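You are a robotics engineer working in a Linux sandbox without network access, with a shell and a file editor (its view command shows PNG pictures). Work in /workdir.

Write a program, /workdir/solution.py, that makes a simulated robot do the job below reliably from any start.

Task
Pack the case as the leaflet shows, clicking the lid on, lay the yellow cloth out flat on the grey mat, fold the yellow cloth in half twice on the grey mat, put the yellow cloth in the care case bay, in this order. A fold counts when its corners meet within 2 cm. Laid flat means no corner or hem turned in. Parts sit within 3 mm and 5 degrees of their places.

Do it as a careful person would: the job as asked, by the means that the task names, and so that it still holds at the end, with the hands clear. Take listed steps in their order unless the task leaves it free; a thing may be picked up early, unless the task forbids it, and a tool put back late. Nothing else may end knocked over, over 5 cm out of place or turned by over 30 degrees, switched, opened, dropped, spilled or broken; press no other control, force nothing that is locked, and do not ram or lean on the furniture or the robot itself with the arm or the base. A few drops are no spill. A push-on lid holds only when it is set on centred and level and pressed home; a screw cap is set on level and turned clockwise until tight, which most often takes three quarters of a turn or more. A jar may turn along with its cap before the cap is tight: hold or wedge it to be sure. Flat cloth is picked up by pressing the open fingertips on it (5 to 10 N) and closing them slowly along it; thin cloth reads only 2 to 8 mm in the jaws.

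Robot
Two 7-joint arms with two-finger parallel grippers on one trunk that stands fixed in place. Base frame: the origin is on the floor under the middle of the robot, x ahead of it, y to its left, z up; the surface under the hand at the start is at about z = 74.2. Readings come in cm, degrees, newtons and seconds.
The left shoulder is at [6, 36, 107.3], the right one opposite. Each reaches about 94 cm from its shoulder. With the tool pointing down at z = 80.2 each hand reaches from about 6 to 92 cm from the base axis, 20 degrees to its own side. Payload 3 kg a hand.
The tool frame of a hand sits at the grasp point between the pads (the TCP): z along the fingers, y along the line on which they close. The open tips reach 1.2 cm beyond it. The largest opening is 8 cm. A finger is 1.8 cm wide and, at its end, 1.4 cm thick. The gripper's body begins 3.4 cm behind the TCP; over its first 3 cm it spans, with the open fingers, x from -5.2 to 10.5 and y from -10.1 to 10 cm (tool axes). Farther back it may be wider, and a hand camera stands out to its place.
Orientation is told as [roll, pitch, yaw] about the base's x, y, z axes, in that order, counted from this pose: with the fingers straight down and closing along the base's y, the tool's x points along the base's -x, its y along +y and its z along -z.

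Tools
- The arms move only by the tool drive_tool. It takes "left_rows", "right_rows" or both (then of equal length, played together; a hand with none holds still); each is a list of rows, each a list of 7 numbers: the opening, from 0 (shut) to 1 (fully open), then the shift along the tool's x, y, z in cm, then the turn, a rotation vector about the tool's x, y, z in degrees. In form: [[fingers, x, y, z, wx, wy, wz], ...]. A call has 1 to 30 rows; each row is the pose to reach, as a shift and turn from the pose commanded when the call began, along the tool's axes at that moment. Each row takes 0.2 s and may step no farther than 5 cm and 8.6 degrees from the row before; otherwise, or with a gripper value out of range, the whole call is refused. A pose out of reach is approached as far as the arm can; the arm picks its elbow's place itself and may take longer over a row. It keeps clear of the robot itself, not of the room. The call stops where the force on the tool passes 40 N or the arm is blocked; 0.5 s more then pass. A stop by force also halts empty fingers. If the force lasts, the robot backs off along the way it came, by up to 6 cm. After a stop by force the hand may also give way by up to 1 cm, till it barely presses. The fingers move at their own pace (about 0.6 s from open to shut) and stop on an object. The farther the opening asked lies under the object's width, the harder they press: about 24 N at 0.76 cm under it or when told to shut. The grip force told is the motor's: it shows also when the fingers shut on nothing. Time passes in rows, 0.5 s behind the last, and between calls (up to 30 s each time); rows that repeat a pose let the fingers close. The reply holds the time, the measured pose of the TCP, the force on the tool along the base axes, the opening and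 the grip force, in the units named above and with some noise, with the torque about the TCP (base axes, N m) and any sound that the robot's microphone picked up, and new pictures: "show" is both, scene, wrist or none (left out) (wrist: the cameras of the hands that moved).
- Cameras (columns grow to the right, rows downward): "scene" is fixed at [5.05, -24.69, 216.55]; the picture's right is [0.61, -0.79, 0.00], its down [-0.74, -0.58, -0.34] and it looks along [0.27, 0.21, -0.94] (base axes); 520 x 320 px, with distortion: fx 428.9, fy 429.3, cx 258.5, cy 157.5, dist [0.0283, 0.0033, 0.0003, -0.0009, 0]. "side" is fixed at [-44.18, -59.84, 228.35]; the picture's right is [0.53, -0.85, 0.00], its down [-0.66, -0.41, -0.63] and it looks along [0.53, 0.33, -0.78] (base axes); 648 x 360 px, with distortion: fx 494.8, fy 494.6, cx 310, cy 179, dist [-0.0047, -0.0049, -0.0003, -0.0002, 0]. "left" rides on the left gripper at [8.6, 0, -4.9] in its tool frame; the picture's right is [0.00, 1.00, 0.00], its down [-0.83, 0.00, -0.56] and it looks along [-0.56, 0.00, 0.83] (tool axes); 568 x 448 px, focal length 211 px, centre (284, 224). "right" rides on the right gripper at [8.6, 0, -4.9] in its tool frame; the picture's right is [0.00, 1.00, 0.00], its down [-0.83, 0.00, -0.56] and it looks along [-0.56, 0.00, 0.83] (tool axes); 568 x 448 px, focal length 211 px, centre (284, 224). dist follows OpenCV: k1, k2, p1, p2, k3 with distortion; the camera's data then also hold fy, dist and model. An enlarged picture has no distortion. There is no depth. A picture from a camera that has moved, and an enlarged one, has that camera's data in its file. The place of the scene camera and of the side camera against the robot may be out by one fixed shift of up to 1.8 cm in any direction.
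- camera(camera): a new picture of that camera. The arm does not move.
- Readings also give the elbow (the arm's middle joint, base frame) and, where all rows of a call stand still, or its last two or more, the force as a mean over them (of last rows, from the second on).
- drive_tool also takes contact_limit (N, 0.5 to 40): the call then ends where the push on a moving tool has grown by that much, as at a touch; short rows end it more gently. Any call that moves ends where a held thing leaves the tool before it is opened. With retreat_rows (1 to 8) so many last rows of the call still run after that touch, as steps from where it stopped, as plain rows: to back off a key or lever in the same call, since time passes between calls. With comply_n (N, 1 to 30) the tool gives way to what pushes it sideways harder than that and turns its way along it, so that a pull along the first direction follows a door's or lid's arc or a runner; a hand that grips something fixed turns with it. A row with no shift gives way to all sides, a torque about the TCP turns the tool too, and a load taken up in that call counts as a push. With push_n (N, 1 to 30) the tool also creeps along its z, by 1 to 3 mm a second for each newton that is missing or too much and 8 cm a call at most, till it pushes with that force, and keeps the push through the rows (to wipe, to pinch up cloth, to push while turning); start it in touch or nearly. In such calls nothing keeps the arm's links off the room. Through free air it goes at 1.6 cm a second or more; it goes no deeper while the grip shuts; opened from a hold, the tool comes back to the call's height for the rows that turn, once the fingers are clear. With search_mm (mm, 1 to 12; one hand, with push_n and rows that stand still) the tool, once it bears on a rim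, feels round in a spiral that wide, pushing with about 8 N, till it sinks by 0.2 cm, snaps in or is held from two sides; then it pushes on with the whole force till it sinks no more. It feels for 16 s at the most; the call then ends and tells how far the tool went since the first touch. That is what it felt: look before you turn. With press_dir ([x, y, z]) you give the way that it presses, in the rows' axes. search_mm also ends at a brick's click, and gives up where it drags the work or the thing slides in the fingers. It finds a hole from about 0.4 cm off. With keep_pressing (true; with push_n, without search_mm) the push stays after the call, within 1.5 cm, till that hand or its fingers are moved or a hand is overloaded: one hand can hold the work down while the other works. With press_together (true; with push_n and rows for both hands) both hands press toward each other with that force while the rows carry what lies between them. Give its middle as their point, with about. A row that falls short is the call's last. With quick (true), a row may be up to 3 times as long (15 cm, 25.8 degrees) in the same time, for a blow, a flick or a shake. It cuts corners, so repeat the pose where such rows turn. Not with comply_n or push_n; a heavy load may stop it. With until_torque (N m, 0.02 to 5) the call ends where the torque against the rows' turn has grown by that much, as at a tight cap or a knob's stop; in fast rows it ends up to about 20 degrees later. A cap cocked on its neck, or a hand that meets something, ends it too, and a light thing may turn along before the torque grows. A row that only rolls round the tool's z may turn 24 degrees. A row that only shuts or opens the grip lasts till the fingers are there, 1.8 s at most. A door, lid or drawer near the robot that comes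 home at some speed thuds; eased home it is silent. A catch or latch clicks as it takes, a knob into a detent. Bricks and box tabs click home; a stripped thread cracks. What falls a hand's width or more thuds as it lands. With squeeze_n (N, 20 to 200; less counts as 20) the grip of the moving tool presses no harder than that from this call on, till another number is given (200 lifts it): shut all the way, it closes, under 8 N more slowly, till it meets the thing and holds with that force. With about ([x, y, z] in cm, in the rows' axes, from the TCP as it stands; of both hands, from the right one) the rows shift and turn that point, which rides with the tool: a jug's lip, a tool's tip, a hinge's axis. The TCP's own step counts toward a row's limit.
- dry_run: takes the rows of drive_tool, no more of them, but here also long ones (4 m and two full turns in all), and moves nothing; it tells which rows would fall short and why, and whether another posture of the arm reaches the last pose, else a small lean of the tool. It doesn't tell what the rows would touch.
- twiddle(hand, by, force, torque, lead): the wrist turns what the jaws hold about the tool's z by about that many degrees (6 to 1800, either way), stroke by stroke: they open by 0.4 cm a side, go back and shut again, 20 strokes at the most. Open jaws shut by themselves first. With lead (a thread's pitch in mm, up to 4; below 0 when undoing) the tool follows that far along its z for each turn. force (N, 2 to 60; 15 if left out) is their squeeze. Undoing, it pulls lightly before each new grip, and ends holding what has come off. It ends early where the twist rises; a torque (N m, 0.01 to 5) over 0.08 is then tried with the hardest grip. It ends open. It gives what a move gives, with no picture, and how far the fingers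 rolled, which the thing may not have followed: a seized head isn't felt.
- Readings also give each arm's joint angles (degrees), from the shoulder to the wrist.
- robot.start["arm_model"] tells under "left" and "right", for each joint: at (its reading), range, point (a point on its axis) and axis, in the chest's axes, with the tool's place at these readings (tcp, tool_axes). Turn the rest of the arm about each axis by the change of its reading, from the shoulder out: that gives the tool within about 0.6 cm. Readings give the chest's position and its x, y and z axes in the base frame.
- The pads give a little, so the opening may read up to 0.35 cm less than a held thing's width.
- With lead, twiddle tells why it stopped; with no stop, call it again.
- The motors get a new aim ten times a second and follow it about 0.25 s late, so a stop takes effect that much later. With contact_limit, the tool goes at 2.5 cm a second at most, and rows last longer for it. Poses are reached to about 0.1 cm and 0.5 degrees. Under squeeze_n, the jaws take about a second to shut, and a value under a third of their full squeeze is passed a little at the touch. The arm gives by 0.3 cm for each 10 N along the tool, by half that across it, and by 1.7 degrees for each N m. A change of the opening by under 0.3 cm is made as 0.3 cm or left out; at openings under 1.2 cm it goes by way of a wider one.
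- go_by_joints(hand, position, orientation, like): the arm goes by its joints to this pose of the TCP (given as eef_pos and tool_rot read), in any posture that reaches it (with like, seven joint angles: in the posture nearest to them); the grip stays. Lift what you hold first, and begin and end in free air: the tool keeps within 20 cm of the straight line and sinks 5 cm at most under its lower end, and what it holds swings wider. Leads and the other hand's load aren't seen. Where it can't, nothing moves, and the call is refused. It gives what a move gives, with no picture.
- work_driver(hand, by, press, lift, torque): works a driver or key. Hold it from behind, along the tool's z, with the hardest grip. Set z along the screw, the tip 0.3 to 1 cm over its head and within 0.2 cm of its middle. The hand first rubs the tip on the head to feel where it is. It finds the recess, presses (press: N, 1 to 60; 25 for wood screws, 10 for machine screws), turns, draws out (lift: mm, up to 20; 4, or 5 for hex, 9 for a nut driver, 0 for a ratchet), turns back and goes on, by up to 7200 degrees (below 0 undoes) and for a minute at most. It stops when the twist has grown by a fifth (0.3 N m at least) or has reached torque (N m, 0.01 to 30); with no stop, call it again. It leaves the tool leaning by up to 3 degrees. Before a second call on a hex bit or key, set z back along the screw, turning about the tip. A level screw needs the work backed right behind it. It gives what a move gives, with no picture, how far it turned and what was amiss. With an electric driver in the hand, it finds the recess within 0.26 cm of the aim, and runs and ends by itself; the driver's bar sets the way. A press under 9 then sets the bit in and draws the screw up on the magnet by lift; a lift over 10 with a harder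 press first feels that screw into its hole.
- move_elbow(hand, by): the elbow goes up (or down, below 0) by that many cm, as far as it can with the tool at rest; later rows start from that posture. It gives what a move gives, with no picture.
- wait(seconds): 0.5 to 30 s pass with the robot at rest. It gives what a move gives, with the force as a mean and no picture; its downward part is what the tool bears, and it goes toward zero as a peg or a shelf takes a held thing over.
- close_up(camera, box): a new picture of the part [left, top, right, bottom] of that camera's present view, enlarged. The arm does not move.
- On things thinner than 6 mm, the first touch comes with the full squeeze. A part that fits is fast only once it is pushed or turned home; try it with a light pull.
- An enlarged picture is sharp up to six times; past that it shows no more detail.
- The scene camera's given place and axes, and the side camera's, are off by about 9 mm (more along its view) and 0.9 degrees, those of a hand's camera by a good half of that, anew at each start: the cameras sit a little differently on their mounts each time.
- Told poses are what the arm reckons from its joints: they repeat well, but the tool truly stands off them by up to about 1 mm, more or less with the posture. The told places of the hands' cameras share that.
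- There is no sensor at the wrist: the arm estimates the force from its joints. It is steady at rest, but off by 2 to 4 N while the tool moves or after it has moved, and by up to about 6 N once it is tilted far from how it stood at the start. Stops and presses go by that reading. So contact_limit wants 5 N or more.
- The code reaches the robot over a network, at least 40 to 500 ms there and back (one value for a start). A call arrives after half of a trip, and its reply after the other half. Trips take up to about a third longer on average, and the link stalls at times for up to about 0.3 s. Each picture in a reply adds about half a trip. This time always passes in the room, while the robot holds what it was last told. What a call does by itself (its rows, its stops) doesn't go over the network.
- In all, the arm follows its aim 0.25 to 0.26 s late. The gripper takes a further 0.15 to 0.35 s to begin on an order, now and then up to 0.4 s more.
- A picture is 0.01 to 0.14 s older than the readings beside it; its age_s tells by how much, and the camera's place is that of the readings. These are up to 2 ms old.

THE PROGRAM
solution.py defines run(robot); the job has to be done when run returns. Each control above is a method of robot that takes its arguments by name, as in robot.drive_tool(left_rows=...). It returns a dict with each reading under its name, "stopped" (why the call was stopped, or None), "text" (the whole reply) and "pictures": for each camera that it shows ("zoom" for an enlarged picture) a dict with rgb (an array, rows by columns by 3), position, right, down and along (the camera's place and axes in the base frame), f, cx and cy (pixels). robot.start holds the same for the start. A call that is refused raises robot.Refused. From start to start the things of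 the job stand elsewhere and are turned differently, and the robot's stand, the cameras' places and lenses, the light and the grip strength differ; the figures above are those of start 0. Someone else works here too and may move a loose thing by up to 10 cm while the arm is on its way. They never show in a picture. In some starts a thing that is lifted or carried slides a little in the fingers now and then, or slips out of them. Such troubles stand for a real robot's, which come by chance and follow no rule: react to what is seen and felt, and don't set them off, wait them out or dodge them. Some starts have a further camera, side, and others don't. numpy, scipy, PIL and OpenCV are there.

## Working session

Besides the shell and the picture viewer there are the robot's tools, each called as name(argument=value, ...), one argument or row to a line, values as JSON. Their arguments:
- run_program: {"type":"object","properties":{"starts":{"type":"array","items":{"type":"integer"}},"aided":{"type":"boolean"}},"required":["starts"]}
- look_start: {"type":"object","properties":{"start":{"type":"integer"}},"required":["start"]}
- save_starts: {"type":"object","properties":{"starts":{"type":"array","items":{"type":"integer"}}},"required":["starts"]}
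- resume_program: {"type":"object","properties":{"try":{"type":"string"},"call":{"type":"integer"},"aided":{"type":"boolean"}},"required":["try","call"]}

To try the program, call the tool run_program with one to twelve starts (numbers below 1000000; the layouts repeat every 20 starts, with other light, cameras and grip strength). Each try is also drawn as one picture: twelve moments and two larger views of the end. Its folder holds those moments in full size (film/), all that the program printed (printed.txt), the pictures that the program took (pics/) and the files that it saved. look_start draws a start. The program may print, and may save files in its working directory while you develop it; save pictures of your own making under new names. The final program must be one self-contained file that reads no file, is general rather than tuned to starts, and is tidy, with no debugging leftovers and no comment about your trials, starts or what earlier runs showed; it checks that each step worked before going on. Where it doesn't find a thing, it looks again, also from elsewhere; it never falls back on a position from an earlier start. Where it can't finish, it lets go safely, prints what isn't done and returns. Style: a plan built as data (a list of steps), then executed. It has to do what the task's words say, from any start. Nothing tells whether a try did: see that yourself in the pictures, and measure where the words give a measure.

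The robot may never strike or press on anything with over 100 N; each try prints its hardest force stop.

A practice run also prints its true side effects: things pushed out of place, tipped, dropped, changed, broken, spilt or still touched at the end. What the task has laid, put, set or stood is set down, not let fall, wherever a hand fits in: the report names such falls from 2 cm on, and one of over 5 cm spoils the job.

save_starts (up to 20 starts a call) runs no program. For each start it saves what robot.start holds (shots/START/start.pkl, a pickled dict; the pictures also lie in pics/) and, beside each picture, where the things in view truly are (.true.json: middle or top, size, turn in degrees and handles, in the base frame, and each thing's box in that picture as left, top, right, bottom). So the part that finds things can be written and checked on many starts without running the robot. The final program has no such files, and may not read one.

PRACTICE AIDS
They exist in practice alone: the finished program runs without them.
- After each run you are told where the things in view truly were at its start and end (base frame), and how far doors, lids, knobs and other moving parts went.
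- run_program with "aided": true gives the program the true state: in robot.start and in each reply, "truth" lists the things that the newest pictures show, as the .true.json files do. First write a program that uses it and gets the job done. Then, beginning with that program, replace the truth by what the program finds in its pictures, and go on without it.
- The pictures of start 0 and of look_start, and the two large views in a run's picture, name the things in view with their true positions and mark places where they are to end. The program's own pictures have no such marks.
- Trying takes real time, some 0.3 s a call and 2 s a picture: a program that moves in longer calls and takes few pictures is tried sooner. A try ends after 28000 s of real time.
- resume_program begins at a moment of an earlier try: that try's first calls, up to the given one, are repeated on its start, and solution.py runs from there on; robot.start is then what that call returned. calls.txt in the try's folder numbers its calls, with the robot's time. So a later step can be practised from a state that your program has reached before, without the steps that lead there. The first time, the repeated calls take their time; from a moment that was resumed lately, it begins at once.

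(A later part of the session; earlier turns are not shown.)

View /workdir/v/s.png

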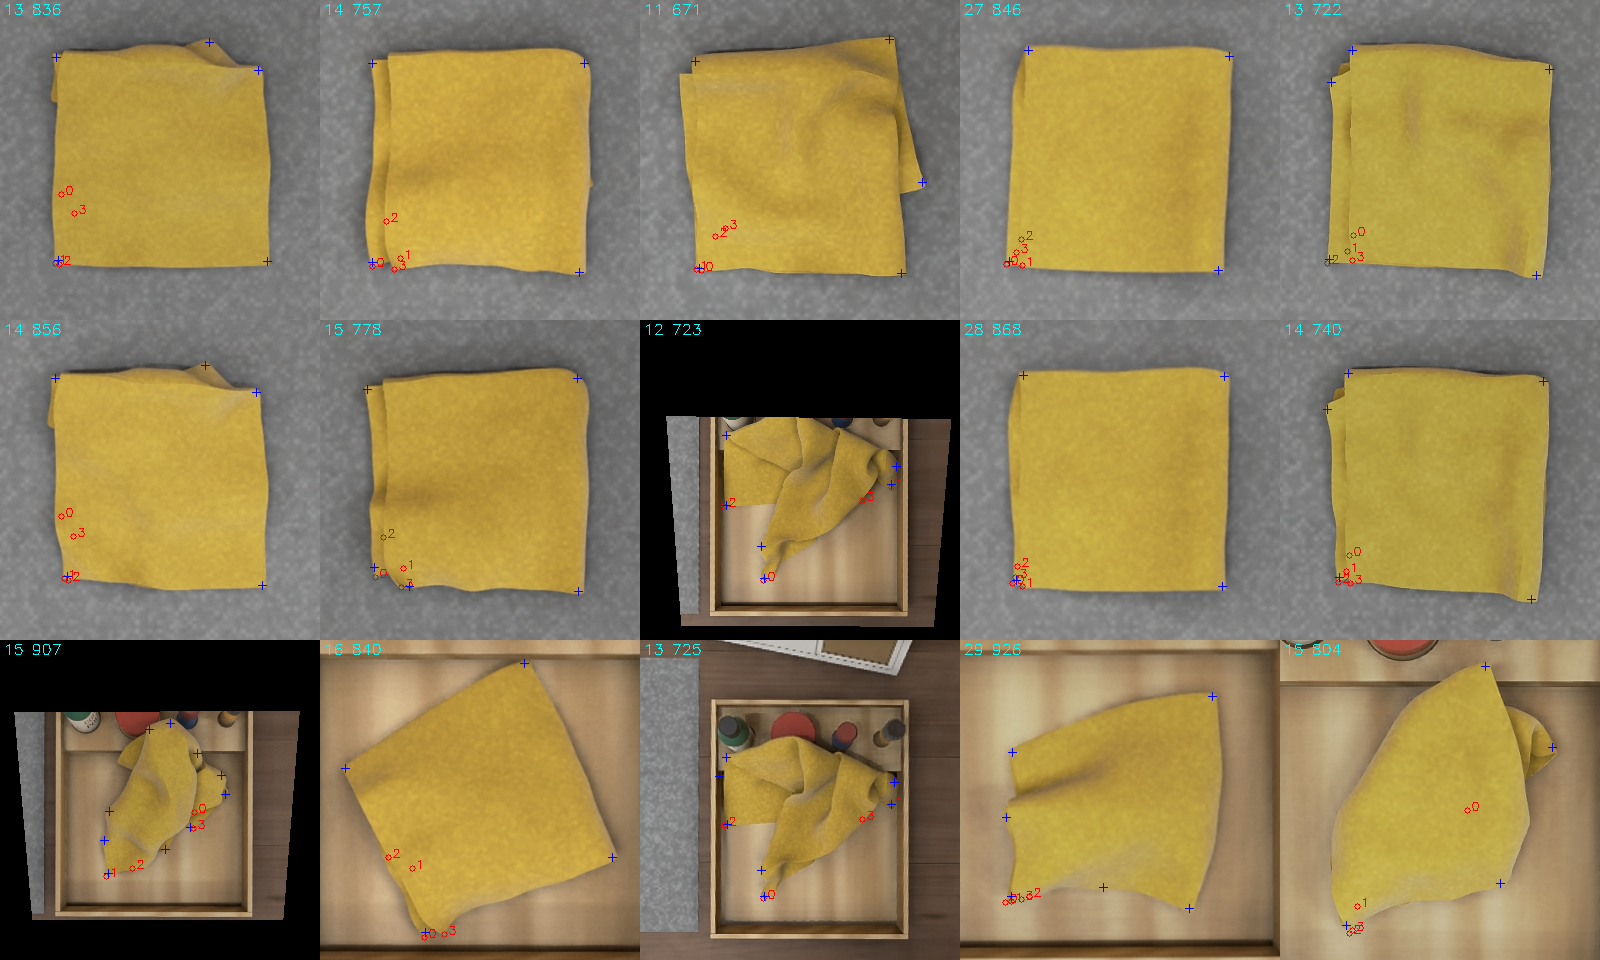

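```bash
cd /workdir; ls; wc -l src/*.py dev/*.py | tail -60; cat src/s00_head.py src/s10_geom.py
```

```text
__pycache__
dev
pics
runs
shots
solution.py
src
start0
v
    20 src/s00_head.py
   236 src/s10_geom.py
   288 src/s20_parts.py
   129 src/s30_cloth.py
   186 src/s40_rig.py
   160 src/s45_bench.py
   433 src/s50_pack.py
   174 src/s60_cloth_hands.py
   260 src/s70_spread.py
   120 src/s80_fold.py
    25 dev/base0.py
    78 dev/base1.py
    10 dev/c1.py
    14 dev/c2.py
     7 dev/c3.py
    29 dev/c4.py
   108 dev/chead.py
    13 dev/chead2.py
   217 dev/chead_old.py
    46 dev/devhead.py
    23 dev/full.py
    17 dev/lib.py
    13 dev/sheet.py
    13 dev/t_cal.py
    31 dev/t_case.py
    30 dev/t_col.py
    13 dev/t_held.py
    27 dev/t_hem.py
    15 dev/t_holes.py
    23 dev/t_holes2.py
     6 dev/t_ly.py
    23 dev/t_ly2.py
    12 dev/t_ly3.py
     9 dev/t_near.py
    24 dev/t_parts.py
    16 dev/t_side.py
    17 dev/t_tin.py
     7 dev/t_tin2.py
     8 dev/t_v.py
    20 dev/t_wax.py
    12 dev/tops.py
    34 dev/util.py
    16 dev/x_dbg.py
    17 dev/x_lie.py
    10 dev/x_pack.py
  2989 total
"""Pack a care case, then lay out, fold and stow its cloth, with two arms.

All lengths are in cm and all angles in degrees, in the robot's base frame.
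The hand cameras are calibrated on the mat first; everything else is found in their pictures.
"""
from dataclasses import dataclass

import cv2
import numpy as np
from scipy import ndimage, optimize
from scipy.spatial.transform import Rotation

HANDS = ("left", "right")
UP = np.array([0.0, 0.0, 1.0])


class Trouble(Exception):
    """A step cannot be completed."""


# ---------------------------------------------------------------- geometry and pictures

def unit(v):
    v = np.asarray(v, float)
    return v / max(np.linalg.norm(v), 1e-9)


def heading(degrees):
    return np.array([np.cos(np.radians(degrees)), np.sin(np.radians(degrees))])


def bearing(v):
    return float(np.degrees(np.arctan2(v[1], v[0])))


def wrap(degrees, period=360.0):
    return (degrees + period / 2) % period - period / 2


def left_of(v):
    return np.array([-v[1], v[0]])


def at(xy, z):
    """Points of the plane lifted to height z."""
    xy = np.asarray(xy, float)[..., :2]
    return np.concatenate([xy, np.broadcast_to(np.asarray(z, float)[..., None], xy.shape[:-1] + (1,))], -1)


def turn(vector_degrees):
    return Rotation.from_rotvec(np.asarray(vector_degrees, float), degrees=True).as_matrix()


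def attitude(yaw=0.0, pitch=0.0, roll=0.0):
    """Tool axes (as columns) for the robot's roll, pitch and yaw; all zero is fingers down."""
    return Rotation.from_euler("xyz", [roll, pitch, yaw], degrees=True).as_matrix() @ np.diag([-1.0, 1.0, -1.0])


@dataclass
class Frame:
    """A place and a direction on the table."""
    origin: np.ndarray
    yaw: float

    def world(self, ahead, left):
        return self.origin + np.multiply.outer(ahead, heading(self.yaw)) + np.multiply.outer(left, heading(self.yaw + 90))

    def local(self, xy):
        d = np.asarray(xy, float)[..., :2] - self.origin
        return np.stack([d @ heading(self.yaw), d @ heading(self.yaw + 90)], -1)


class Picture:
    """A hand camera's picture.

    `mount` corrects the told camera pose by a shift and a turn in camera axes.
    `grey` is the mat's colour in this camera and sets the white balance.
    """

    def __init__(self, data, mount=np.zeros(6), grey=np.full(3, 120.0)):
        self.rgb = np.asarray(data["rgb"], np.float32) * (120 / grey).astype(np.float32)
        self.f, self.centre = float(data["f"]), np.array([data["cx"], data["cy"]], float) - 0.5
        self.told_position = np.array(data["position"], float)
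        self.told_axes = np.array([data["right"], data["down"], data["along"]], float).T
        self.remount(mount)

    def remount(self, mount):
        self.position = self.told_position + self.told_axes @ mount[:3]
        self.axes = self.told_axes @ turn(mount[3:])
        return self

    def pixels(self, points):
        d = (np.asarray(points, float) - self.position) @ self.axes
        return self.centre + self.f * d[..., :2] / np.maximum(d[..., 2:], 1e-3)

    def on_plane(self, pixels, z):
        d = at((np.asarray(pixels, float) - self.centre) / self.f, 1.0) @ self.axes.T
        return (self.position + d * ((z - self.position[2]) / d[..., 2])[..., None])[..., :2]

    def colours(self, points, image=None):
        """What the picture shows at these points in space; NaN outside it."""
        image = self.rgb if image is None else image
        uv = self.pixels(points).astype(np.float32)
        flat = uv.reshape(-1, 2)
        rows = np.resize(flat, (-(-len(flat) // 1024), 1024, 2))
        out = cv2.remap(image, rows, None, cv2.INTER_LINEAR, borderMode=cv2.BORDER_REPLICATE)
        out = out.reshape((-1,) + image.shape[2:])[:len(flat)]
        out[((flat < 0) | (flat > np.array(image.shape[1::-1]) - 1)).any(1)] = np.nan
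        return out.reshape(uv.shape[:-1] + image.shape[2:])

    def hide(self, corners, margin):
        """Blanks the convex solid with these corners, widened by `margin` degrees."""
        mask = np.zeros(self.rgb.shape[:2], np.uint8)
        hull = cv2.convexHull(np.clip(self.pixels(corners), -2e4, 2e4).round().astype(np.int32))
        cv2.fillConvexPoly(mask, hull, 1)
        cv2.polylines(mask, [hull], True, 1, 1 + int(2 * self.f * np.radians(margin)))
        self.rgb[mask > 0] = np.nan

    def tones(self):
        """Per pixel, as logarithms: brightness against the mat, red against green, blue against green."""
        red, green, blue = np.moveaxis(np.log(blurred(self.rgb, 0.7) / 120 + 0.04), -1, 0)
        return np.dstack([green, red - green, blue - green])


class Grid:
    """A square patch of the table as an image: rows run along x, columns along y."""

    def __init__(self, centre, half, density):
        self.density, self.size = density, int(round(2 * half * density))
        self.corner = np.asarray(centre, float)[:2] - (self.size - 1) / 2 / density

    def places(self, cells=None):
        if cells is None:
            cells = np.stack(np.meshgrid(np.arange(self.size), np.arange(self.size), indexing="ij"), -1)
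        return self.corner + np.asarray(cells, float) / self.density

    def cells(self, xy):
        return (np.asarray(xy, float)[..., :2] - self.corner) * self.density

    def view(self, picture, z, image=None):
        return picture.colours(at(self.places(), z), image)


def box_corners(xs, ys, zs):
    return np.array([(x, y, z) for x in xs for y in ys for z in zs], float)


def blurred(image, sigma):
    return cv2.GaussianBlur(image, (0, 0), sigma)


def warmth(rgb):
    """Red against blue, whatever the brightness: low on grey, high on wood."""
    return (rgb[..., 0] - rgb[..., 2]) / (rgb[..., 0] + rgb[..., 2] + 10)


def peak(score):
    """The place of the highest score, to a fraction of a cell."""
    cell = np.array(np.unravel_index(np.argmax(score), score.shape))
    place = cell.astype(float)
    for axis, step in enumerate(np.eye(2, dtype=int)):
        if 0 < cell[axis] < score.shape[axis] - 1:
            a, b, c = score[tuple(cell - step)], score[tuple(cell)], score[tuple(cell + step)]
            place[axis] += np.clip(0.5 * (a - c) / min(a - 2 * b + c, -1e-9), -0.5, 0.5)
    return place, float(score[tuple(cell)])


def find_rectangle(contrast, grid, length, width, yaws):
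    """The rectangle that is high in `contrast` within and low just outside, with its weakest side's step."""
    contrast = np.nan_to_num(contrast, nan=float(np.nanmedian(contrast))).astype(np.float32)
    stencil = Grid((0, 0), np.hypot(length, width) / 2 + 2.5, grid.density)
    stencil.size |= 1
    offsets = stencil.places() - stencil.places().mean((0, 1))
    best = (-np.inf, None, 0.0)
    for yaw in yaws:
        local = Frame(np.zeros(2), yaw).local(offsets)
        sides = []
        for axis, sign in ((0, 1), (0, -1), (1, 1), (1, -1)):
            out = sign * local[..., axis] - (length, width)[axis] / 2
            kernel = -out * np.exp(-out ** 2 / 1.2) * (np.abs(local[..., 1 - axis]) < (width, length)[axis] / 2)
            kernel = np.where(kernel > 0, kernel / kernel[kernel > 0].sum(), -kernel / kernel[kernel < 0].sum())
            sides.append(cv2.filter2D(contrast, -1, kernel.astype(np.float32), borderType=cv2.BORDER_REPLICATE))
        cell, score = peak(np.mean(sides, 0) + np.min(sides, 0))
        if score > best[0]:
            weakest = float(np.min(sides, 0)[tuple(np.round(cell).astype(int))])
            best = (score, Frame(grid.places(cell), float(yaw)), weakest)
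    return best[1], best[2]


# ---------------------------------------------------------------- the mat and the camera mounts

MAT_SIDE = 36.0
MAT_THICKNESS = 0.2


def find_mat(picture, z):
    grid = Grid(picture.position, 60, 2.5)
    grey = -np.clip(warmth(grid.view(picture, z)), -0.3, 0.35)
    mat, _ = find_rectangle(grey, grid, MAT_SIDE, MAT_SIDE, np.arange(-44, 46, 3))
    mat, step = find_rectangle(grey, grid, MAT_SIDE, MAT_SIDE, mat.yaw + np.arange(-2, 2.1, 0.5))
    return mat if step > 0.04 else None


def mat_landmarks(pictures, mat, z):
    """Spots of the mat's grain that are seen in several pictures: (spot, picture, pixel) triples."""
    grid = Grid(mat.origin, 24, 6)
    patch, reach = 15, 24
    grains = []
    for picture in pictures:
        grey = np.log(picture.rgb.mean(2) + 10)
        view = grid.view(picture, z, grey)
        view = np.nan_to_num(view, nan=float(np.nanmean(view)))
        grains.append(np.clip(blurred(view, 0.8) - blurred(view, 4), -0.06, 0.06))
    sightings, spots = [], 0
    for first, grain in enumerate(grains):
        for ahead in np.arange(-14, 14.1, 4.6):
            for left in np.arange(-14, 14.1, 4.6):
                r, c = np.round(grid.cells(mat.world(ahead, left))).astype(int)
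                sample = grain[r - patch:r + patch + 1, c - patch:c + patch + 1]
                if min(r, c) < patch + reach or sample.std() < 0.003:
                    continue
                seen = [(first, np.array([r, c], float))]
                for other in range(first + 1, len(grains)):
                    area = grains[other][r - patch - reach:r + patch + reach + 1, c - patch - reach:c + patch + reach + 1]
                    cell, likeness = peak(cv2.matchTemplate(area, sample, cv2.TM_CCOEFF_NORMED))
                    if likeness > 0.6:
                        seen.append((other, cell + [r - reach, c - reach]))
                if len(seen) > 1:
                    sightings += [(spots, i, pictures[i].pixels(at(grid.places(cell), z))) for i, cell in seen]
                    spots += 1
    return sightings


def calibrate(pictures, mat, z):
    """The mount correction of one camera under which its pictures of the mat agree, and the error left."""
    mount, error = np.zeros(6), np.inf
    for _ in range(2):
        sightings = mat_landmarks([p.remount(mount) for p in pictures], mat, z)
        if len(sightings) < 60:
            return mount, np.inf
        spot, shown_in, pixel = (np.array(column) for column in zip(*sightings))
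        origin = np.unique(spot, return_index=True)[1][spot]
        later = origin != np.arange(len(spot))

        def gaps(trial):
            places = np.zeros((len(spot), 2))
            for i, picture in enumerate(pictures):
                places[shown_in == i] = picture.remount(trial).on_plane(pixel[shown_in == i], z)
            return (places - places[origin])[later].ravel()

        for scale in (0.5, 0.05):
            mount = optimize.least_squares(lambda m: np.r_[gaps(m), 0.03 * m], mount, loss="cauchy", f_scale=scale).x
        error = float(np.median(np.abs(gaps(mount))))
    return mount, error
```

```bash
cd /workdir; cat src/s30_cloth.py src/s40_rig.py
```

```text
# ---------------------------------------------------------------- the cloth as pictures show it

def yellowness(tones):
    """From 0 to 1: how far a colour lies from the table's, the mat's and the case's toward the cloth's."""
    return np.clip((-tones[..., 2] - 0.30) / 0.3, 0, 1) * (tones[..., 1] > 0.05) * (tones[..., 1] < 0.36)


def cloth_places(pictures, centre, z):
    """Places at height z, half a cm apart, of the largest patch that is yellow in all these pictures."""
    grid = Grid(centre, 50, 2)
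    votes = np.array([grid.view(p, z, yellowness(p.tones()).astype(np.float32)) for p in pictures])
    yellow = (np.nan_to_num(votes, nan=1).min(0) > 0.5) & np.isfinite(votes).any(0)
    labels, count = ndimage.label(ndimage.binary_opening(yellow))
    if not count:
        return np.zeros((0, 2))
    return grid.places()[labels == 1 + np.argmax(np.bincount(labels.ravel())[1:])]


@dataclass
class Tip:
    """A point of the cloth's outline: the way into the cloth, the angle there, and how crooked its two sides are."""
    xy: np.ndarray
    inward: np.ndarray
    angle: float
    crooked: float

    @property
    def flaw(self):
        """Under 1 for what looks like a corner of the cloth lying open."""
        return max(abs(self.angle - 89) / 13, self.crooked / 0.3)


class Outline:
    """The cloth's outline at height z, as places 0.2 cm apart, counterclockwise."""
    STEP = 0.2

    def __init__(self, picture, centre, z, half=30.0):
        self.grid = Grid(centre, half, 10)
        yellow = self.grid.view(picture, z, yellowness(picture.tones()).astype(np.float32))
        labels, count = ndimage.label(ndimage.binary_opening(np.nan_to_num(yellow) > 0.5, iterations=2))
        if (labels > 0).sum() < 30 * self.grid.density ** 2:
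            raise Trouble("the cloth is not in the picture")
        self.mask = ndimage.binary_fill_holes(labels == 1 + np.argmax(np.bincount(labels.ravel())[1:]))
        self.area = self.mask.sum() / self.grid.density ** 2
        self.centre = self.grid.places(ndimage.center_of_mass(self.mask))
        unseen = np.isnan(yellow)
        unseen[[0, -1]] = unseen[:, [0, -1]] = True
        self.whole = not (ndimage.binary_dilation(self.mask, iterations=4) & unseen).any()
        contour = max(cv2.findContours(self.mask.astype(np.uint8), cv2.RETR_EXTERNAL, cv2.CHAIN_APPROX_NONE)[0], key=len)
        points = ndimage.gaussian_filter1d(self.grid.places(contour[:, 0, ::-1]), 1.5, axis=0, mode="wrap")
        if np.sum(points[:, 0] * np.roll(points[:, 1], -1) - points[:, 1] * np.roll(points[:, 0], -1)) < 0:
            points = points[::-1]
        run = np.r_[0, np.cumsum(np.linalg.norm(points - np.roll(points, -1, 0), axis=1))]
        marks = np.arange(0, run[-1], self.STEP)
        self.points = np.stack([np.interp(marks, run[:-1], column, period=run[-1]) for column in points.T], 1)

    def stretch(self, index, start, end):
        """The outline from `start` to `end` cm beyond this point."""
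        return self.points[(index + np.arange(round(start / self.STEP), round(end / self.STEP) + 1)) % len(self.points)]

    def nearest(self, xy):
        return int(np.argmin(np.linalg.norm(self.points - xy, axis=1)))

    def tip(self, index, side=4.0):
        sides = [self.stretch(index, -side, -0.8)[::-1], self.stretch(index, 0.8, side)]
        ways = [unit(np.polyfit(np.arange(len(points)), points, 1)[0]) for points in sides]
        crooked = max(np.ptp(points @ left_of(way)) for points, way in zip(sides, ways))
        angle = (bearing(ways[0]) - bearing(ways[1])) % 360
        return Tip(self.points[index], heading(bearing(ways[1]) + angle / 2), angle, crooked)

    def edge(self, xy, half=3.5):
        """The point of the outline's straightened course next to xy, and the way into the cloth there."""
        points = self.stretch(self.nearest(xy), -half, half)
        way, middle = unit(np.polyfit(np.arange(len(points)), points, 1)[0]), points.mean(0)
        return middle + way * ((xy - middle) @ way), left_of(way)

    def box(self):
        """The middle and the direction of the smallest rectangle around the outline."""
        middle, _, yaw = cv2.minAreaRect(self.points.astype(np.float32))
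        return Frame(np.array(middle), wrap(yaw, 90.0))

    def size(self):
        """The sides of that rectangle, along x and along y."""
        return np.ptp(self.box().local(self.points), axis=0)

    def apex(self, corner):
        """Where the two hems that run toward this corner would meet."""
        index = self.nearest(corner.xy)
        lines = [self.edge(self.stretch(index, way, way)[0], 2.0) for way in (-5.5, 5.5)]
        return np.linalg.lstsq([inward for _, inward in lines], [point @ inward for point, inward in lines], rcond=0.1)[0]

    def corners(self):
        """The outermost points toward near right, far right, far left and near left, taking the outline as a box."""
        yaw = self.box().yaw
        return [self.tip(int(np.argmax(self.points @ heading(yaw + slant)))) for slant in (-135, -45, 45, 135)]

    def bend(self, first, second):
        """How far the outline strays from the straight line on its way from one tip to the next."""
        start = self.nearest(first.xy)
        points = self.stretch(start, 0, (self.nearest(second.xy) - start) % len(self.points) * self.STEP)
        return float(np.abs((points - first.xy) @ left_of(unit(second.xy - first.xy))).max())

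    def tips(self):
        """The points where the outline turns sharply."""
        reach = round(2.0 / self.STEP)
        before, after = self.points - np.roll(self.points, reach, 0), np.roll(self.points, -reach, 0) - self.points
        turning = np.degrees(np.arctan2(before[:, 0] * after[:, 1] - before[:, 1] * after[:, 0], (before * after).sum(1)))
        sharp = (turning > 35) & (turning == ndimage.maximum_filter1d(turning, 2 * reach + 1, mode="wrap"))
        return [self.tip(index) for index in np.flatnonzero(sharp)]


def bared_width(picture, hem, inward, z):
    """How much of the lower layer shows beside the upper one's hem, a faint line; None if there is no such line."""
    step = 0.025
    along, into = np.arange(-4.0, 4.0, step), np.arange(-0.6, 2.6, step)
    points = at(hem + along[:, None, None] * left_of(inward) + into[:, None] * inward, z)
    yellow = np.nan_to_num(picture.colours(points, yellowness(picture.tones()).astype(np.float32)))
    depth = into - into[0] - ndimage.gaussian_filter1d((1 - yellow).sum(1) * step, 4)[:, None]
    bright = np.log(np.nan_to_num(picture.colours(points)[..., :2].sum(-1), nan=200) + 1)
    sharp, soft = (ndimage.gaussian_filter(bright, (5, width), order=(0, 1)) for width in (0.9, 2.5))
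    line = np.clip((sharp - soft) / (np.median(np.abs(sharp - soft)) + 1e-6), -3, 8) * (depth > 0.2)
    score, total = np.zeros(len(into)), np.zeros(len(into))
    for row, depths in zip(line[::8], depth[::8]):
        options = np.stack([np.roll(score, shift) - abs(shift) for shift in (-1, 0, 1)])
        score, total = options.max(0) + row, total[(np.arange(len(into)) + 1 - options.argmax(0)) % len(into)] + depths
    rows = len(line[::8])
    note("      line", score.max() / rows, total[np.argmax(score)] / rows)
    return total[np.argmax(score)] / rows if score.max() > 2.8 * rows else None

# ---------------------------------------------------------------- the arms

TIP = 1.2                                       # the fingertips reach this far beyond the TCP
CAMERA_PLACE = np.array([8.6, 0.0, -4.9])       # in tool axes
CAMERA_AXES = np.array([[0.0, -0.83, -0.56], [1.0, 0.0, 0.0], [0.0, -0.56, 0.83]])
PICTURE_SIZE = np.array([568, 448])
FOCAL_LENGTH = 211.0
NEAREST, REACH = 31.5, 76.0                     # from the shoulder, on the level, with the fingers down
WRIST = 20.7                                    # from the TCP back to the wrist
SIDE = {"left": 1, "right": -1}
OTHER = {"left": "right", "right": "left"}


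def pose(xy, z, yaw=0.0, pitch=0.0, roll=0.0):
    return np.array([xy[0], xy[1], z, yaw, pitch, roll], float)


def raised(place, z):
    return np.r_[place[:2], z, place[3:]]


class Rig:
    """Both arms and their cameras. A pose is [x, y, z, yaw, pitch, roll] of the TCP."""

    def __init__(self, robot):
        self.robot = robot
        self.state = robot.start
        chest = np.array(self.state["chest position"])
        self.shoulder = {h: (chest + self.state["arm_model"][h]["point"][1])[:2] for h in HANDS}
        self.shoulder_height = chest[2]
        self.opening = {h: 8.0 for h in HANDS}
        self.mount = {h: np.zeros(6) for h in HANDS}
        self.grey = {h: np.full(3, 120.0) for h in HANDS}
        self.heard = []

    # readings

    def pose(self, hand):
        roll, pitch, yaw = self.state[hand + "_tool_rot"]
        position = self.state[hand + "_eef_pos"]
        return pose(position, position[2], self.wrist_yaw(hand, position, yaw), pitch, roll)

    def width(self, hand):
        return self.state[hand + "_width"]

    def force(self, hand):
        return np.array(self.state[hand + "_contact_force"])

    def stretch(self, hand, xy):
        return np.linalg.norm(np.asarray(xy)[..., :2] - self.shoulder[hand], axis=-1)

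    def easy_yaw(self, hand, xy):
        """The yaw in the middle of the wrist's range."""
        return bearing(np.asarray(xy[:2]) - self.shoulder[hand]) - 45 * SIDE[hand]

    def wrist_yaw(self, hand, xy, yaw, period=360.0):
        """Of the yaws that equal this one up to `period`, the one nearest the middle of the wrist's range."""
        middle = self.easy_yaw(hand, xy)
        return middle + wrap(yaw - middle, period)

    def lean(self, hand, xy, yaw):
        """The least pitch at which the hand reaches this place with this yaw; 90 if none does."""
        distance = self.stretch(hand, xy)
        shift = np.clip(distance, NEAREST, REACH) - distance
        outward = heading(yaw) @ unit(np.asarray(xy[:2]) - self.shoulder[hand])
        return float(np.degrees(np.arcsin(shift / WRIST / outward))) if abs(shift) < WRIST * abs(outward) else 90.0 * bool(shift)

    # moves

    def play(self, tracks, **options):
        """Drives the hands through these poses, one per row. Returns why it stopped early, or None."""
        base = {hand: self.pose(hand) for hand in tracks}
        done, total = 0, len(next(iter(tracks.values())))
        while done < total:
            count = min(30, total - done)
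            for hand, track in tracks.items():
                turned = np.linalg.norm(np.array(track[done:done + count])[:, 3:] - base[hand][3:], axis=1)
                count = min(count, max(1, int(np.argmax(np.r_[turned, np.inf] > 120))))
            rows = {}
            for hand, track in tracks.items():
                axes = attitude(*base[hand][3:])
                rows[hand + "_rows"] = [
                    [self.opening[hand] / 8, *((p[:3] - base[hand][:3]) @ axes).tolist(),
                     *Rotation.from_matrix(axes.T @ attitude(*p[3:])).as_rotvec(degrees=True).tolist()]
                    for p in track[done:done + count]]
                base[hand] = track[done + count - 1]
            self.state = self.robot.drive_tool(**rows, **options)
            if self.state.get("heard"):
                self.heard.append(str(self.state["heard"]))
            short = [key for key in self.state if "out of reach" in key]
            if self.state["stopped"] or short:
                return self.state["stopped"] or short[0]
            done += count
        return None

    def move(self, paths, step=4.0, rest=0, smooth=False, **options):
        """Moves the hands together through their waypoints, by at most `step` cm a row, and rests for some rows."""
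        paths = {hand: np.vstack([self.pose(hand), path]) for hand, path in paths.items()}
        legs = np.max([np.maximum(np.linalg.norm(np.diff(path[:, :3], axis=0), axis=1) / step,
                                  np.linalg.norm(np.diff(path[:, 3:], axis=0), axis=1) / 7.0)
                       for path in paths.values()], 0)
        if smooth:
            marks = np.r_[0, np.cumsum(legs + 1e-6)]
            ramp = np.arange(1, np.ceil(marks[-1]) + 4)
            pace = np.minimum(1, np.minimum(ramp, ramp[::-1]) / 4)
            times = np.cumsum(pace) / pace.sum() * marks[-1]
        else:
            marks = np.r_[0, np.cumsum(np.maximum(1, np.ceil(legs - 0.02)))]
            times = np.arange(1, marks[-1] + 1)
        times = np.r_[times, [marks[-1]] * rest]
        return self.play({hand: np.stack([np.interp(times, marks, column) for column in path.T], 1)
                          for hand, path in paths.items()}, **options)

    def go(self, hand, *path, **options):
        return self.move({hand: path}, **options)

    def unwind(self, hand, target):
        """Goes by the joints to a pose in free air, into the posture with the elbow up."""
        azimuth = bearing(target[:2] - self.shoulder[hand])
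        like = [-SIDE[hand] * azimuth, 0, 0, 125, 0, 55, SIDE[hand] * (target[3] - azimuth)]
        try:
            self.state = self.robot.go_by_joints(hand=hand, position=target[:3].tolist(),
                                                 orientation=target[:2:-1].tolist(), like=like)
        except self.robot.Refused:
            pass

    def twisted(self, hand):
        return abs(self.state[hand + "_joint angles"][4]) > 60

    def settle(self, hand, target, tolerance=0.035):
        """Takes out what is left of the way to `target`."""
        for _ in range(3):
            gap = target - self.pose(hand)
            if np.linalg.norm(gap[:2]) < tolerance and abs(gap[2]) < 0.1 and np.abs(gap[4:]).max() < 0.35:
                break
            self.go(hand, target, rest=1)

    def set_opening(self, hands, opening, **options):
        for hand in hands:
            self.opening[hand] = float(np.clip(opening, 0, 8))
        return self.play({hand: [self.pose(hand)] * 2 for hand in hands}, **options)

    def close_along(self, hands, openings, **options):
        """Takes the fingers through these openings, one per row."""
        for hand in hands:
            self.opening[hand] = openings[-1]
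        rows = [[float(opening) / 8] + [0.0] * 6 for opening in openings]
        self.state = self.robot.drive_tool(**{hand + "_rows": rows for hand in hands}, **options)

    def lower(self, hand, z, step=0.25, limit=5.0):
        """Goes straight down to z, and tells whether something stopped it first."""
        return self.go(hand, raised(self.pose(hand), z), step=step, contact_limit=limit) is not None

    # cameras

    @staticmethod
    def viewpoint(target, distance, yaw, pitch, straight_down=False):
        """The pose that has the camera this far from `target`: facing it, or right above it."""
        tool = attitude(yaw, pitch)
        position = np.asarray(target) - tool @ CAMERA_PLACE + distance * (UP if straight_down else -tool @ CAMERA_AXES[:, 2])
        return pose(position, position[2], yaw, pitch)

    def look(self, hand, target=None, radius=None):
        """A picture, enlarged around `target` if one is given, with the hand itself blanked."""
        place = self.pose(hand)
        tool = attitude(*place[3:])
        if target is None:
            data = self.robot.camera(camera=hand)["pictures"][hand]
        else:
            offset = ((np.asarray(target) - place[:3]) @ tool - CAMERA_PLACE) @ CAMERA_AXES
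            depth = max(offset[2], 1.0)
            half = PICTURE_SIZE / PICTURE_SIZE[1] * np.clip(radius * FOCAL_LENGTH / depth, 38, PICTURE_SIZE[1] / 2)
            middle = np.clip(PICTURE_SIZE / 2 + FOCAL_LENGTH * offset[:2] / depth, half, PICTURE_SIZE - half)
            box = np.clip(np.r_[middle - half, middle + half].round(), 0, np.tile(PICTURE_SIZE, 2))
            data = self.robot.close_up(camera=hand, box=box.astype(int).tolist())["pictures"]["zoom"]
        picture = Picture(data, self.mount[hand], self.grey[hand])
        gap = self.width(hand) / 2
        margin = 0.8 if self.mount[hand].any() else 5.0
        for side in (1, -1):
            finger = np.r_[box_corners((-0.95, 0.95), (side * gap, side * (gap + 1.45)), (TIP, -1.0)),
                           box_corners((-1.1, 1.1), (side * (gap + 0.3), side * (gap + 2.8)), (-3.2, -4.4))]
            picture.hide(finger @ tool.T + place[:3], margin)
        picture.hide(box_corners((-3.2, 3.2), (-10.1, 10.1), (-3.4, -5.0)) @ tool.T + place[:3], margin)
        return picture
```

```bash
cd /workdir; cat src/s45_bench.py src/s60_cloth_hands.py
```

```text
# ---------------------------------------------------------------- the job: getting one's bearings

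CRUISE = 14.0  # height of the TCP over the table at which an empty hand passes over everything loose


class Bench:
    """What is known about the table, and the moves that all steps share."""

    def __init__(self, robot):
        self.rig = Rig(robot)
        self.table = None
        self.mat = None
        self.case = None
        self.feet = {}     # part -> where its foot stands
        self.lying = {}    # part -> bearing from its top to its foot; `feet` then holds its grasp point
        self.packed = []
        self.holding = set()  # the hands that hold the cloth
        self.heap = np.zeros((0, 2))  # places that the loose cloth covers

    @property
    def mat_top(self):
        return self.table + MAT_THICKNESS

    def floor_at(self, xy, radius=0.0):
        if self.case and (np.abs(self.case.local(xy)) < [CASE_LENGTH / 2, CASE_WIDTH / 2]).all():
            return self.table + (CASE_RACK if self.case.local(xy)[0] > RACK_EDGE else CASE_FLOOR)
        return self.mat_top if np.abs(self.mat.local(xy)).max() < MAT_SIDE / 2 + radius else self.table

    def case_walls(self):
        """Places, half a cm apart, along the walls of the case and of its bay."""
        along, across = np.arange(-CASE_LENGTH / 2, CASE_LENGTH / 2, 0.5), np.arange(-CASE_WIDTH / 2, CASE_WIDTH / 2, 0.5)
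        return np.concatenate([self.case.world(along, side * CASE_WIDTH / 2) for side in (1, -1)]
                              + [self.case.world(a, across) for a in (-CASE_LENGTH / 2, RACK_EDGE, CASE_LENGTH / 2)])

    def seat(self, part):
        """Where the part's foot belongs."""
        if part is LID:
            return self.seat(TIN) + UP * (TIN.height + 0.35 - LID.height)
        return at(self.case.world(HOLE_ROW, HOLES[part][0]), self.table + CASE_FLOOR)

    def hand_for(self, xy):
        return "right" if self.rig.stretch("right", xy) < REACH else "left"

    def rest_pose(self, hand):
        return pose((40, 56 * SIDE[hand]), self.table + 32)

    def fly(self, hand, target, **options):
        """Takes an empty hand to `target`, up and over whatever is on the table."""
        start = self.rig.pose(hand)
        path = [target]
        if np.linalg.norm(start[:2] - target[:2]) > 1.5 or np.abs(start[3:] - target[3:]).max() > 10:
            level = self.table + CRUISE
            path = [raised(p, level) for p in (start, target) if p[2] < level - 0.3] + path
        stopped = self.rig.go(hand, *path, **options)
        if stopped or self.rig.twisted(hand):
            note("untwist", stopped, self.rig.state[hand + "_joint angles"])
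            outward = unit(target[:2] - self.rig.shoulder[hand])
            if (self.rig.shoulder[hand][1] + 48 * outward[1] - self.rig.pose(OTHER[hand])[1]) * SIDE[hand] < 40:
                outward = heading(10 * SIDE[hand])
            neutral = pose(self.rig.shoulder[hand] + 48 * outward, self.table + 30, target[3])
            self.rig.go(hand, raised(self.rig.pose(hand), neutral[2]), neutral)
            self.rig.unwind(hand, neutral)
            stopped = self.rig.go(hand, raised(target, max(target[2], self.table + CRUISE)), target, **options)
        return not stopped

    def park(self, hand):
        rest = self.rest_pose(hand)
        for _ in range(3):
            start = self.rig.pose(hand)
            if np.linalg.norm(start[:3] - rest[:3]) > 2:
                self.rig.go(hand, raised(start, max(start[2], self.table + CRUISE)), rest)

    def give_room(self, hand, xy):
        """Parks the other hand if it is free and near the place that this one is going to."""
        other = OTHER[hand]
        if other not in self.holding and (self.rig.pose(other)[1] - xy[1]) * SIDE[other] < 55:
            self.park(other)

    def view(self, hand, target, distance, yaw, pitch, radius, straight_down=False):
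        """A picture of `target` from the given distance and direction, or from as near to that as the hand reaches."""
        place = self.rig.viewpoint(target, distance, yaw, pitch, straight_down)
        outward = place[:2] + WRIST * np.sin(np.radians(pitch)) * heading(yaw) - self.rig.shoulder[hand]
        length = np.linalg.norm(outward)
        place[:2] += unit(outward) * (np.clip(length, NEAREST + 1, REACH - 2) - length)
        self.give_room(hand, place)
        self.fly(hand, place, rest=1)
        return self.rig.look(hand, target, radius)

    def get_bearings(self, table_guess=74.0):
        """Finds the mat, feels its height, calibrates both hand cameras on it and finds the case."""
        rig = self.rig
        self.table = table_guess
        rig.move({"left": [self.rest_pose("left")], "right": [pose((55, -24), self.table + 34, 0, 25)]}, rest=1)
        for xy in ((55, -24), (50, -5), (62, -14), (45, -38)):
            rig.go("right", pose(xy, self.table + 34, 0, 25), rest=1)
            survey = rig.look("right")
            self.mat = find_mat(survey, self.mat_top)
            if self.mat:
                break
        else:
            raise Trouble("the grey mat was not found")
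        self.feel_mat()
        for hand in reversed(HANDS):
            self.calibrate_camera(hand)
        self.mat = find_mat(survey.remount(rig.mount["right"]), self.mat_top) or self.mat

    def feel_mat(self):
        rig = self.rig
        spot = self.mat.world(-6.0, -4.0)
        self.fly("right", pose(spot, self.mat_top + TIP + 3))
        for _ in range(4):
            rig.lower("right", self.mat_top + TIP - 3, step=0.2, limit=6.0)
            touch = rig.pose("right")
            rig.play({"right": [touch] * 4}, push_n=5)
            if rig.force("right")[2] > 2:
                break
        else:
            raise Trouble("the mat was not felt")
        self.table = rig.pose("right")[2] - TIP - MAT_THICKNESS

    def calibrate_camera(self, hand):
        rig = self.rig
        target = at(self.mat.world(-3.0, 4.0 * SIDE[hand]), self.mat_top)
        views = [(34, 0, 26), (25, 25, 8), (25, -100, 12), (32, -70, 20), (28, -35, 30), (22, -50, 0)]
        pictures = []
        for distance, yaw, pitch in views:
            pictures.append(self.view(hand, target, distance, yaw * SIDE[hand], pitch, 17))
            if len(pictures) >= 4:
                mount, error = calibrate(pictures, self.mat, self.mat_top)
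                if error < 0.05 and np.abs(mount).max() < 3:
                    rig.mount[hand] = mount
                    shown = Grid(target, 12, 1).view(pictures[0], self.mat_top)
                    rig.grey[hand] = np.nanmedian(shown.reshape(-1, 3), 0)
                    return
        raise Trouble(f"the {hand} camera could not be calibrated on the mat")

    def locate_case(self):
        for ahead, left, yaw in ((-3, -24, 0), (0, -34, 20), (-8, -14, -20)):
            target = at(self.mat.world(ahead, left), self.table)
            case = find_case(self.view("right", target, 44, yaw, 22, 40), self.table)
            if case is None:
                continue
            row = at(case.world(HOLE_ROW, 0.0), self.table + CASE_RACK)
            if self.refit_case(self.view("right", row, 26, case.yaw, 22, 12), case, 2.0):
                return
        raise Trouble("the case was not found")

    def refit_case(self, picture, case, shift, standing=(), focus=0.0):
        """Takes the exact place of the case from its empty holes, if it lies within `shift` of `case`."""
        empty = [part for part in HOLES if part not in self.packed]
        if shift:
            case, _ = find_holes(picture, case, self.table, empty, shift, 4.5 if len(empty) > 1 else 0)
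        case = fit_case(picture, case, self.table, empty, standing, focus)
        note("case", case, shift, "err", case and case.origin - where("pine care case")[:2])
        if case:
            self.case = case
            self.feet.update({part: self.seat(part) for part in self.packed})
        return bool(case)


# ---------------------------------------------------------------- the job: handling cloth

CLOTH_SIDE = 29.4
GATHER = 5.0  # opening from which the fingers gather flat cloth


def tilted(place, axis, degrees):
    """The pose leant about a level axis through the TCP."""
    axes = turn(degrees * at(axis, 0.0)) @ attitude(*place[3:])
    roll, pitch, yaw = Rotation.from_matrix(axes @ attitude()).as_euler("xyz", degrees=True)
    return pose(place, place[2], place[3] + wrap(yaw - place[3]), pitch, roll)


class Draper:
    """Looks at the cloth, and pinches, slides, carries and lays it."""

    def __init__(self, bench):
        self.bench, self.rig = bench, bench.rig
        self.last_seen = None

    # looking

    def outline_from(self, hand, centre, height, radius, yaw=0.0, pitch=24.0):
        bench = self.bench
        picture = bench.view(hand, at(centre, bench.table), height, yaw, pitch, radius, straight_down=True)
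        outline = Outline(picture, centre, bench.floor_at(centre) + 0.2, radius + 10)
        shown(picture, outline)
        return outline

    def survey(self, radius=26.0):
        """The cloth's whole outline, from right above it."""
        bench = self.bench
        others = [bench.mat.world(2.0, left) for left in (30, 0, -28)]
        centre = others.pop(0) if self.last_seen is None else self.last_seen
        outline = None
        for attempt in range(7):
            hand = "left" if centre[1] > bench.mat.origin[1] + 12 else "right"
            try:
                outline = self.outline_from(hand, centre, 42, radius, -40 * SIDE[hand] * (attempt // 2 % 2))
            except Trouble:
                if not others:
                    break
                centre = others.pop(0)
            else:
                if outline.whole and np.linalg.norm(outline.centre - centre) < 7:
                    break
                centre = outline.centre
            radius = 36.0
        if outline is None:
            raise Trouble("the cloth was not found")
        self.last_seen = outline.centre
        return outline

    # poses

    def aloft(self, hand, xy, height, yaw, splay=0.0):
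        """The pose this high over the mat, as upright as the arm's reach allows, or splayed to the hand's own side."""
        z = self.bench.mat_top + height
        place = tilted(pose(xy, z, yaw), (-SIDE[hand], 0.0), splay)
        wrist = place[:3] - WRIST * attitude(*place[3:])[:, 2]
        outward = wrist[:2] - self.rig.shoulder[hand]
        distance = np.linalg.norm(outward)
        reach = np.sqrt((REACH + 1) ** 2 - max(wrist[2] - self.rig.shoulder_height, 12) ** 2)
        lean = np.arcsin(np.clip((np.clip(distance, NEAREST, reach) - distance) / WRIST, -0.8, 0.8))
        return tilted(place, left_of(unit(outward)), np.degrees(lean))

    def touching(self, hand, xy, yaw, pitch=None):
        """The pose with both fingertips on the surface at xy; by default as upright as the arm's reach allows."""
        pitch = np.clip(self.rig.lean(hand, xy, yaw), -30, 35) if pitch is None else pitch
        slant = np.radians(pitch)
        return pose(xy, self.bench.floor_at(xy) + TIP * np.cos(slant) + 0.9 * abs(np.sin(slant)), yaw, pitch)

    def can_touch(self, hand, xy, yaw):
        """Whether the hand gets there, clear of the case's walls and of the parts in it."""
        bench, rig = self.bench, self.rig
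        here = Frame(np.asarray(xy[:2]), yaw)
        ahead, aside = np.abs(here.local(bench.case_walls())).T
        near = [min(gap_to_box(here.local(foot), part.radius, (-3.6, 3.6), (-10.1, 10.1)),
                    gap_to_box(here.local(foot), part.radius, (-10.5, 5.2), (-3.5, 3.5)))
                for part, foot in bench.feet.items() if foot[2] + part.height > bench.floor_at(xy) + 4.2]
        return (-30 < rig.lean(hand, xy, yaw) < 35 and abs(yaw - rig.easy_yaw(hand, xy)) < 150 and min(near, default=9) > 0.2
                and not np.any((ahead < 1.5) & (aside < GATHER / 2 + 2.2)))

    # handling

    def press(self, touches, opening):
        """Sets the fingertips down in these poses, lightly."""
        bench, rig = self.bench, self.rig
        hovers = {hand: raised(touch, bench.table + 12) for hand, touch in touches.items()}
        for hand, hover in hovers.items():
            rig.opening[hand] = opening
            if np.abs(rig.pose(hand) - hover)[[0, 1, 3]].max() > 8:
                if len(touches) == 1:
                    bench.give_room(hand, hover)
                bench.fly(hand, hover + np.r_[0, 8 * SIDE[hand] * (len(touches) - 1), 0, 0, 0, 0])
        rig.move({hand: [raised(touch, rig.pose(hand)[2]), raised(touch, touch[2] + 1.8)] for hand, touch in touches.items()})
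        rig.move({hand: [raised(touch, touch[2] + 0.35)] for hand, touch in touches.items()}, step=0.3, rest=1, contact_limit=8)
        rig.play({hand: [rig.pose(hand)] * 5 for hand in touches}, push_n=4)
        note("press", *[(hand[0], touch[[0, 1, 3, 4]], (rig.pose(hand) - touch)[:3], rig.force(hand)[2]) for hand, touch in touches.items()])

    def rise(self, hands, by, **options):
        self.rig.move({hand: [raised(self.rig.pose(hand), self.rig.pose(hand)[2] + by)] for hand in hands}, **options)

    def holds(self):
        """Whether the cloth is still in all hands that had it."""
        lost = {hand for hand in self.bench.holding if self.rig.width(hand) < 0.08}
        if lost:
            note("CLOTH LOST", lost, [self.rig.pose(hand)[:3] for hand in lost])
            self.rig.set_opening(lost, 2.0)
        self.bench.holding -= lost
        return not lost

    def pinch(self, touches, opening=GATHER, astride=False):
        """Presses the open fingertips on the cloth and closes them along it. True if all these hands then hold it.

        Fingers that stand `astride` the cloth close just over the ground instead, and take all its layers.
        """
        rig = self.rig
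        self.press(touches, opening)
        openings = [*np.linspace(opening, 1.3, 7), 1.3, 1.3]
        if astride:
            self.rise(touches, 0.14)
            rig.close_along(touches, openings)
        else:
            rig.close_along(touches, openings, push_n=7)
        for hand in touches:
            rig.opening[hand] = 0.0
        self.rise(touches, 0.0 if astride else 0.12, rest=4)
        self.rise(touches, 0.8, step=1.0, rest=2)
        rig.play({hand: [rig.pose(hand)] * 2 for hand in touches})
        note("pinch", [(hand, rig.width(hand)) for hand in touches]); cloth_note("   pinched")
        self.bench.holding |= set(touches)
        return self.holds()

    def slide(self, touches, ends, opening=0.0, push=5):
        """Presses the fingertips on the cloth and draws its top layer along to these places."""
        rig = self.rig
        self.press(touches, opening)
        for _ in range(2):
            if not rig.move({hand: [np.r_[ends[hand], rig.pose(hand)[2:]]] for hand in touches}, step=0.7, rest=1, push_n=push):
                break
        self.rise(touches, 6.0, step=2.5)

    def carry(self, *stations, step=3.0):
        """Takes the hands that hold the cloth through these stations. False once one of them has lost it."""
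        for station in stations:
            for _ in range(3):
                stopped = self.rig.move({hand: [place] for hand, place in station.items()}, step=step, smooth=True, rest=1)
                if not self.holds():
                    return False
                if not stopped:
                    break
        return True

    def drape(self, station, length, drag=3.0, low=TIP + 1.0):
        """Lets the cloth hang, and lays it down trailing behind the hands.

        `station(short, height)` gives the hands' poses that far short of where they end.
        `length` is how far the cloth hangs below the TCP.
        """
        run = length - 2.2 + drag
        if not self.carry(station(run, length + 3.5)):
            return False
        self.rig.play({hand: [self.rig.pose(hand)] * 3 for hand in self.bench.holding})
        cloth_note("   hung"); note("   ", [(self.rig.width(h), self.rig.force(h)) for h in self.bench.holding])
        return self.carry(station(run - 2.0, length), station(4.0, low + 3.0), station(0.0, low), step=2.5)

    def release(self, hands=None, opening=4.0):
        hands = list(self.bench.holding if hands is None else hands)
        if hands:
            self.rig.set_opening(hands, opening)
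            self.bench.holding -= set(hands)
            self.rise(hands, 8.0, step=2.0)
```

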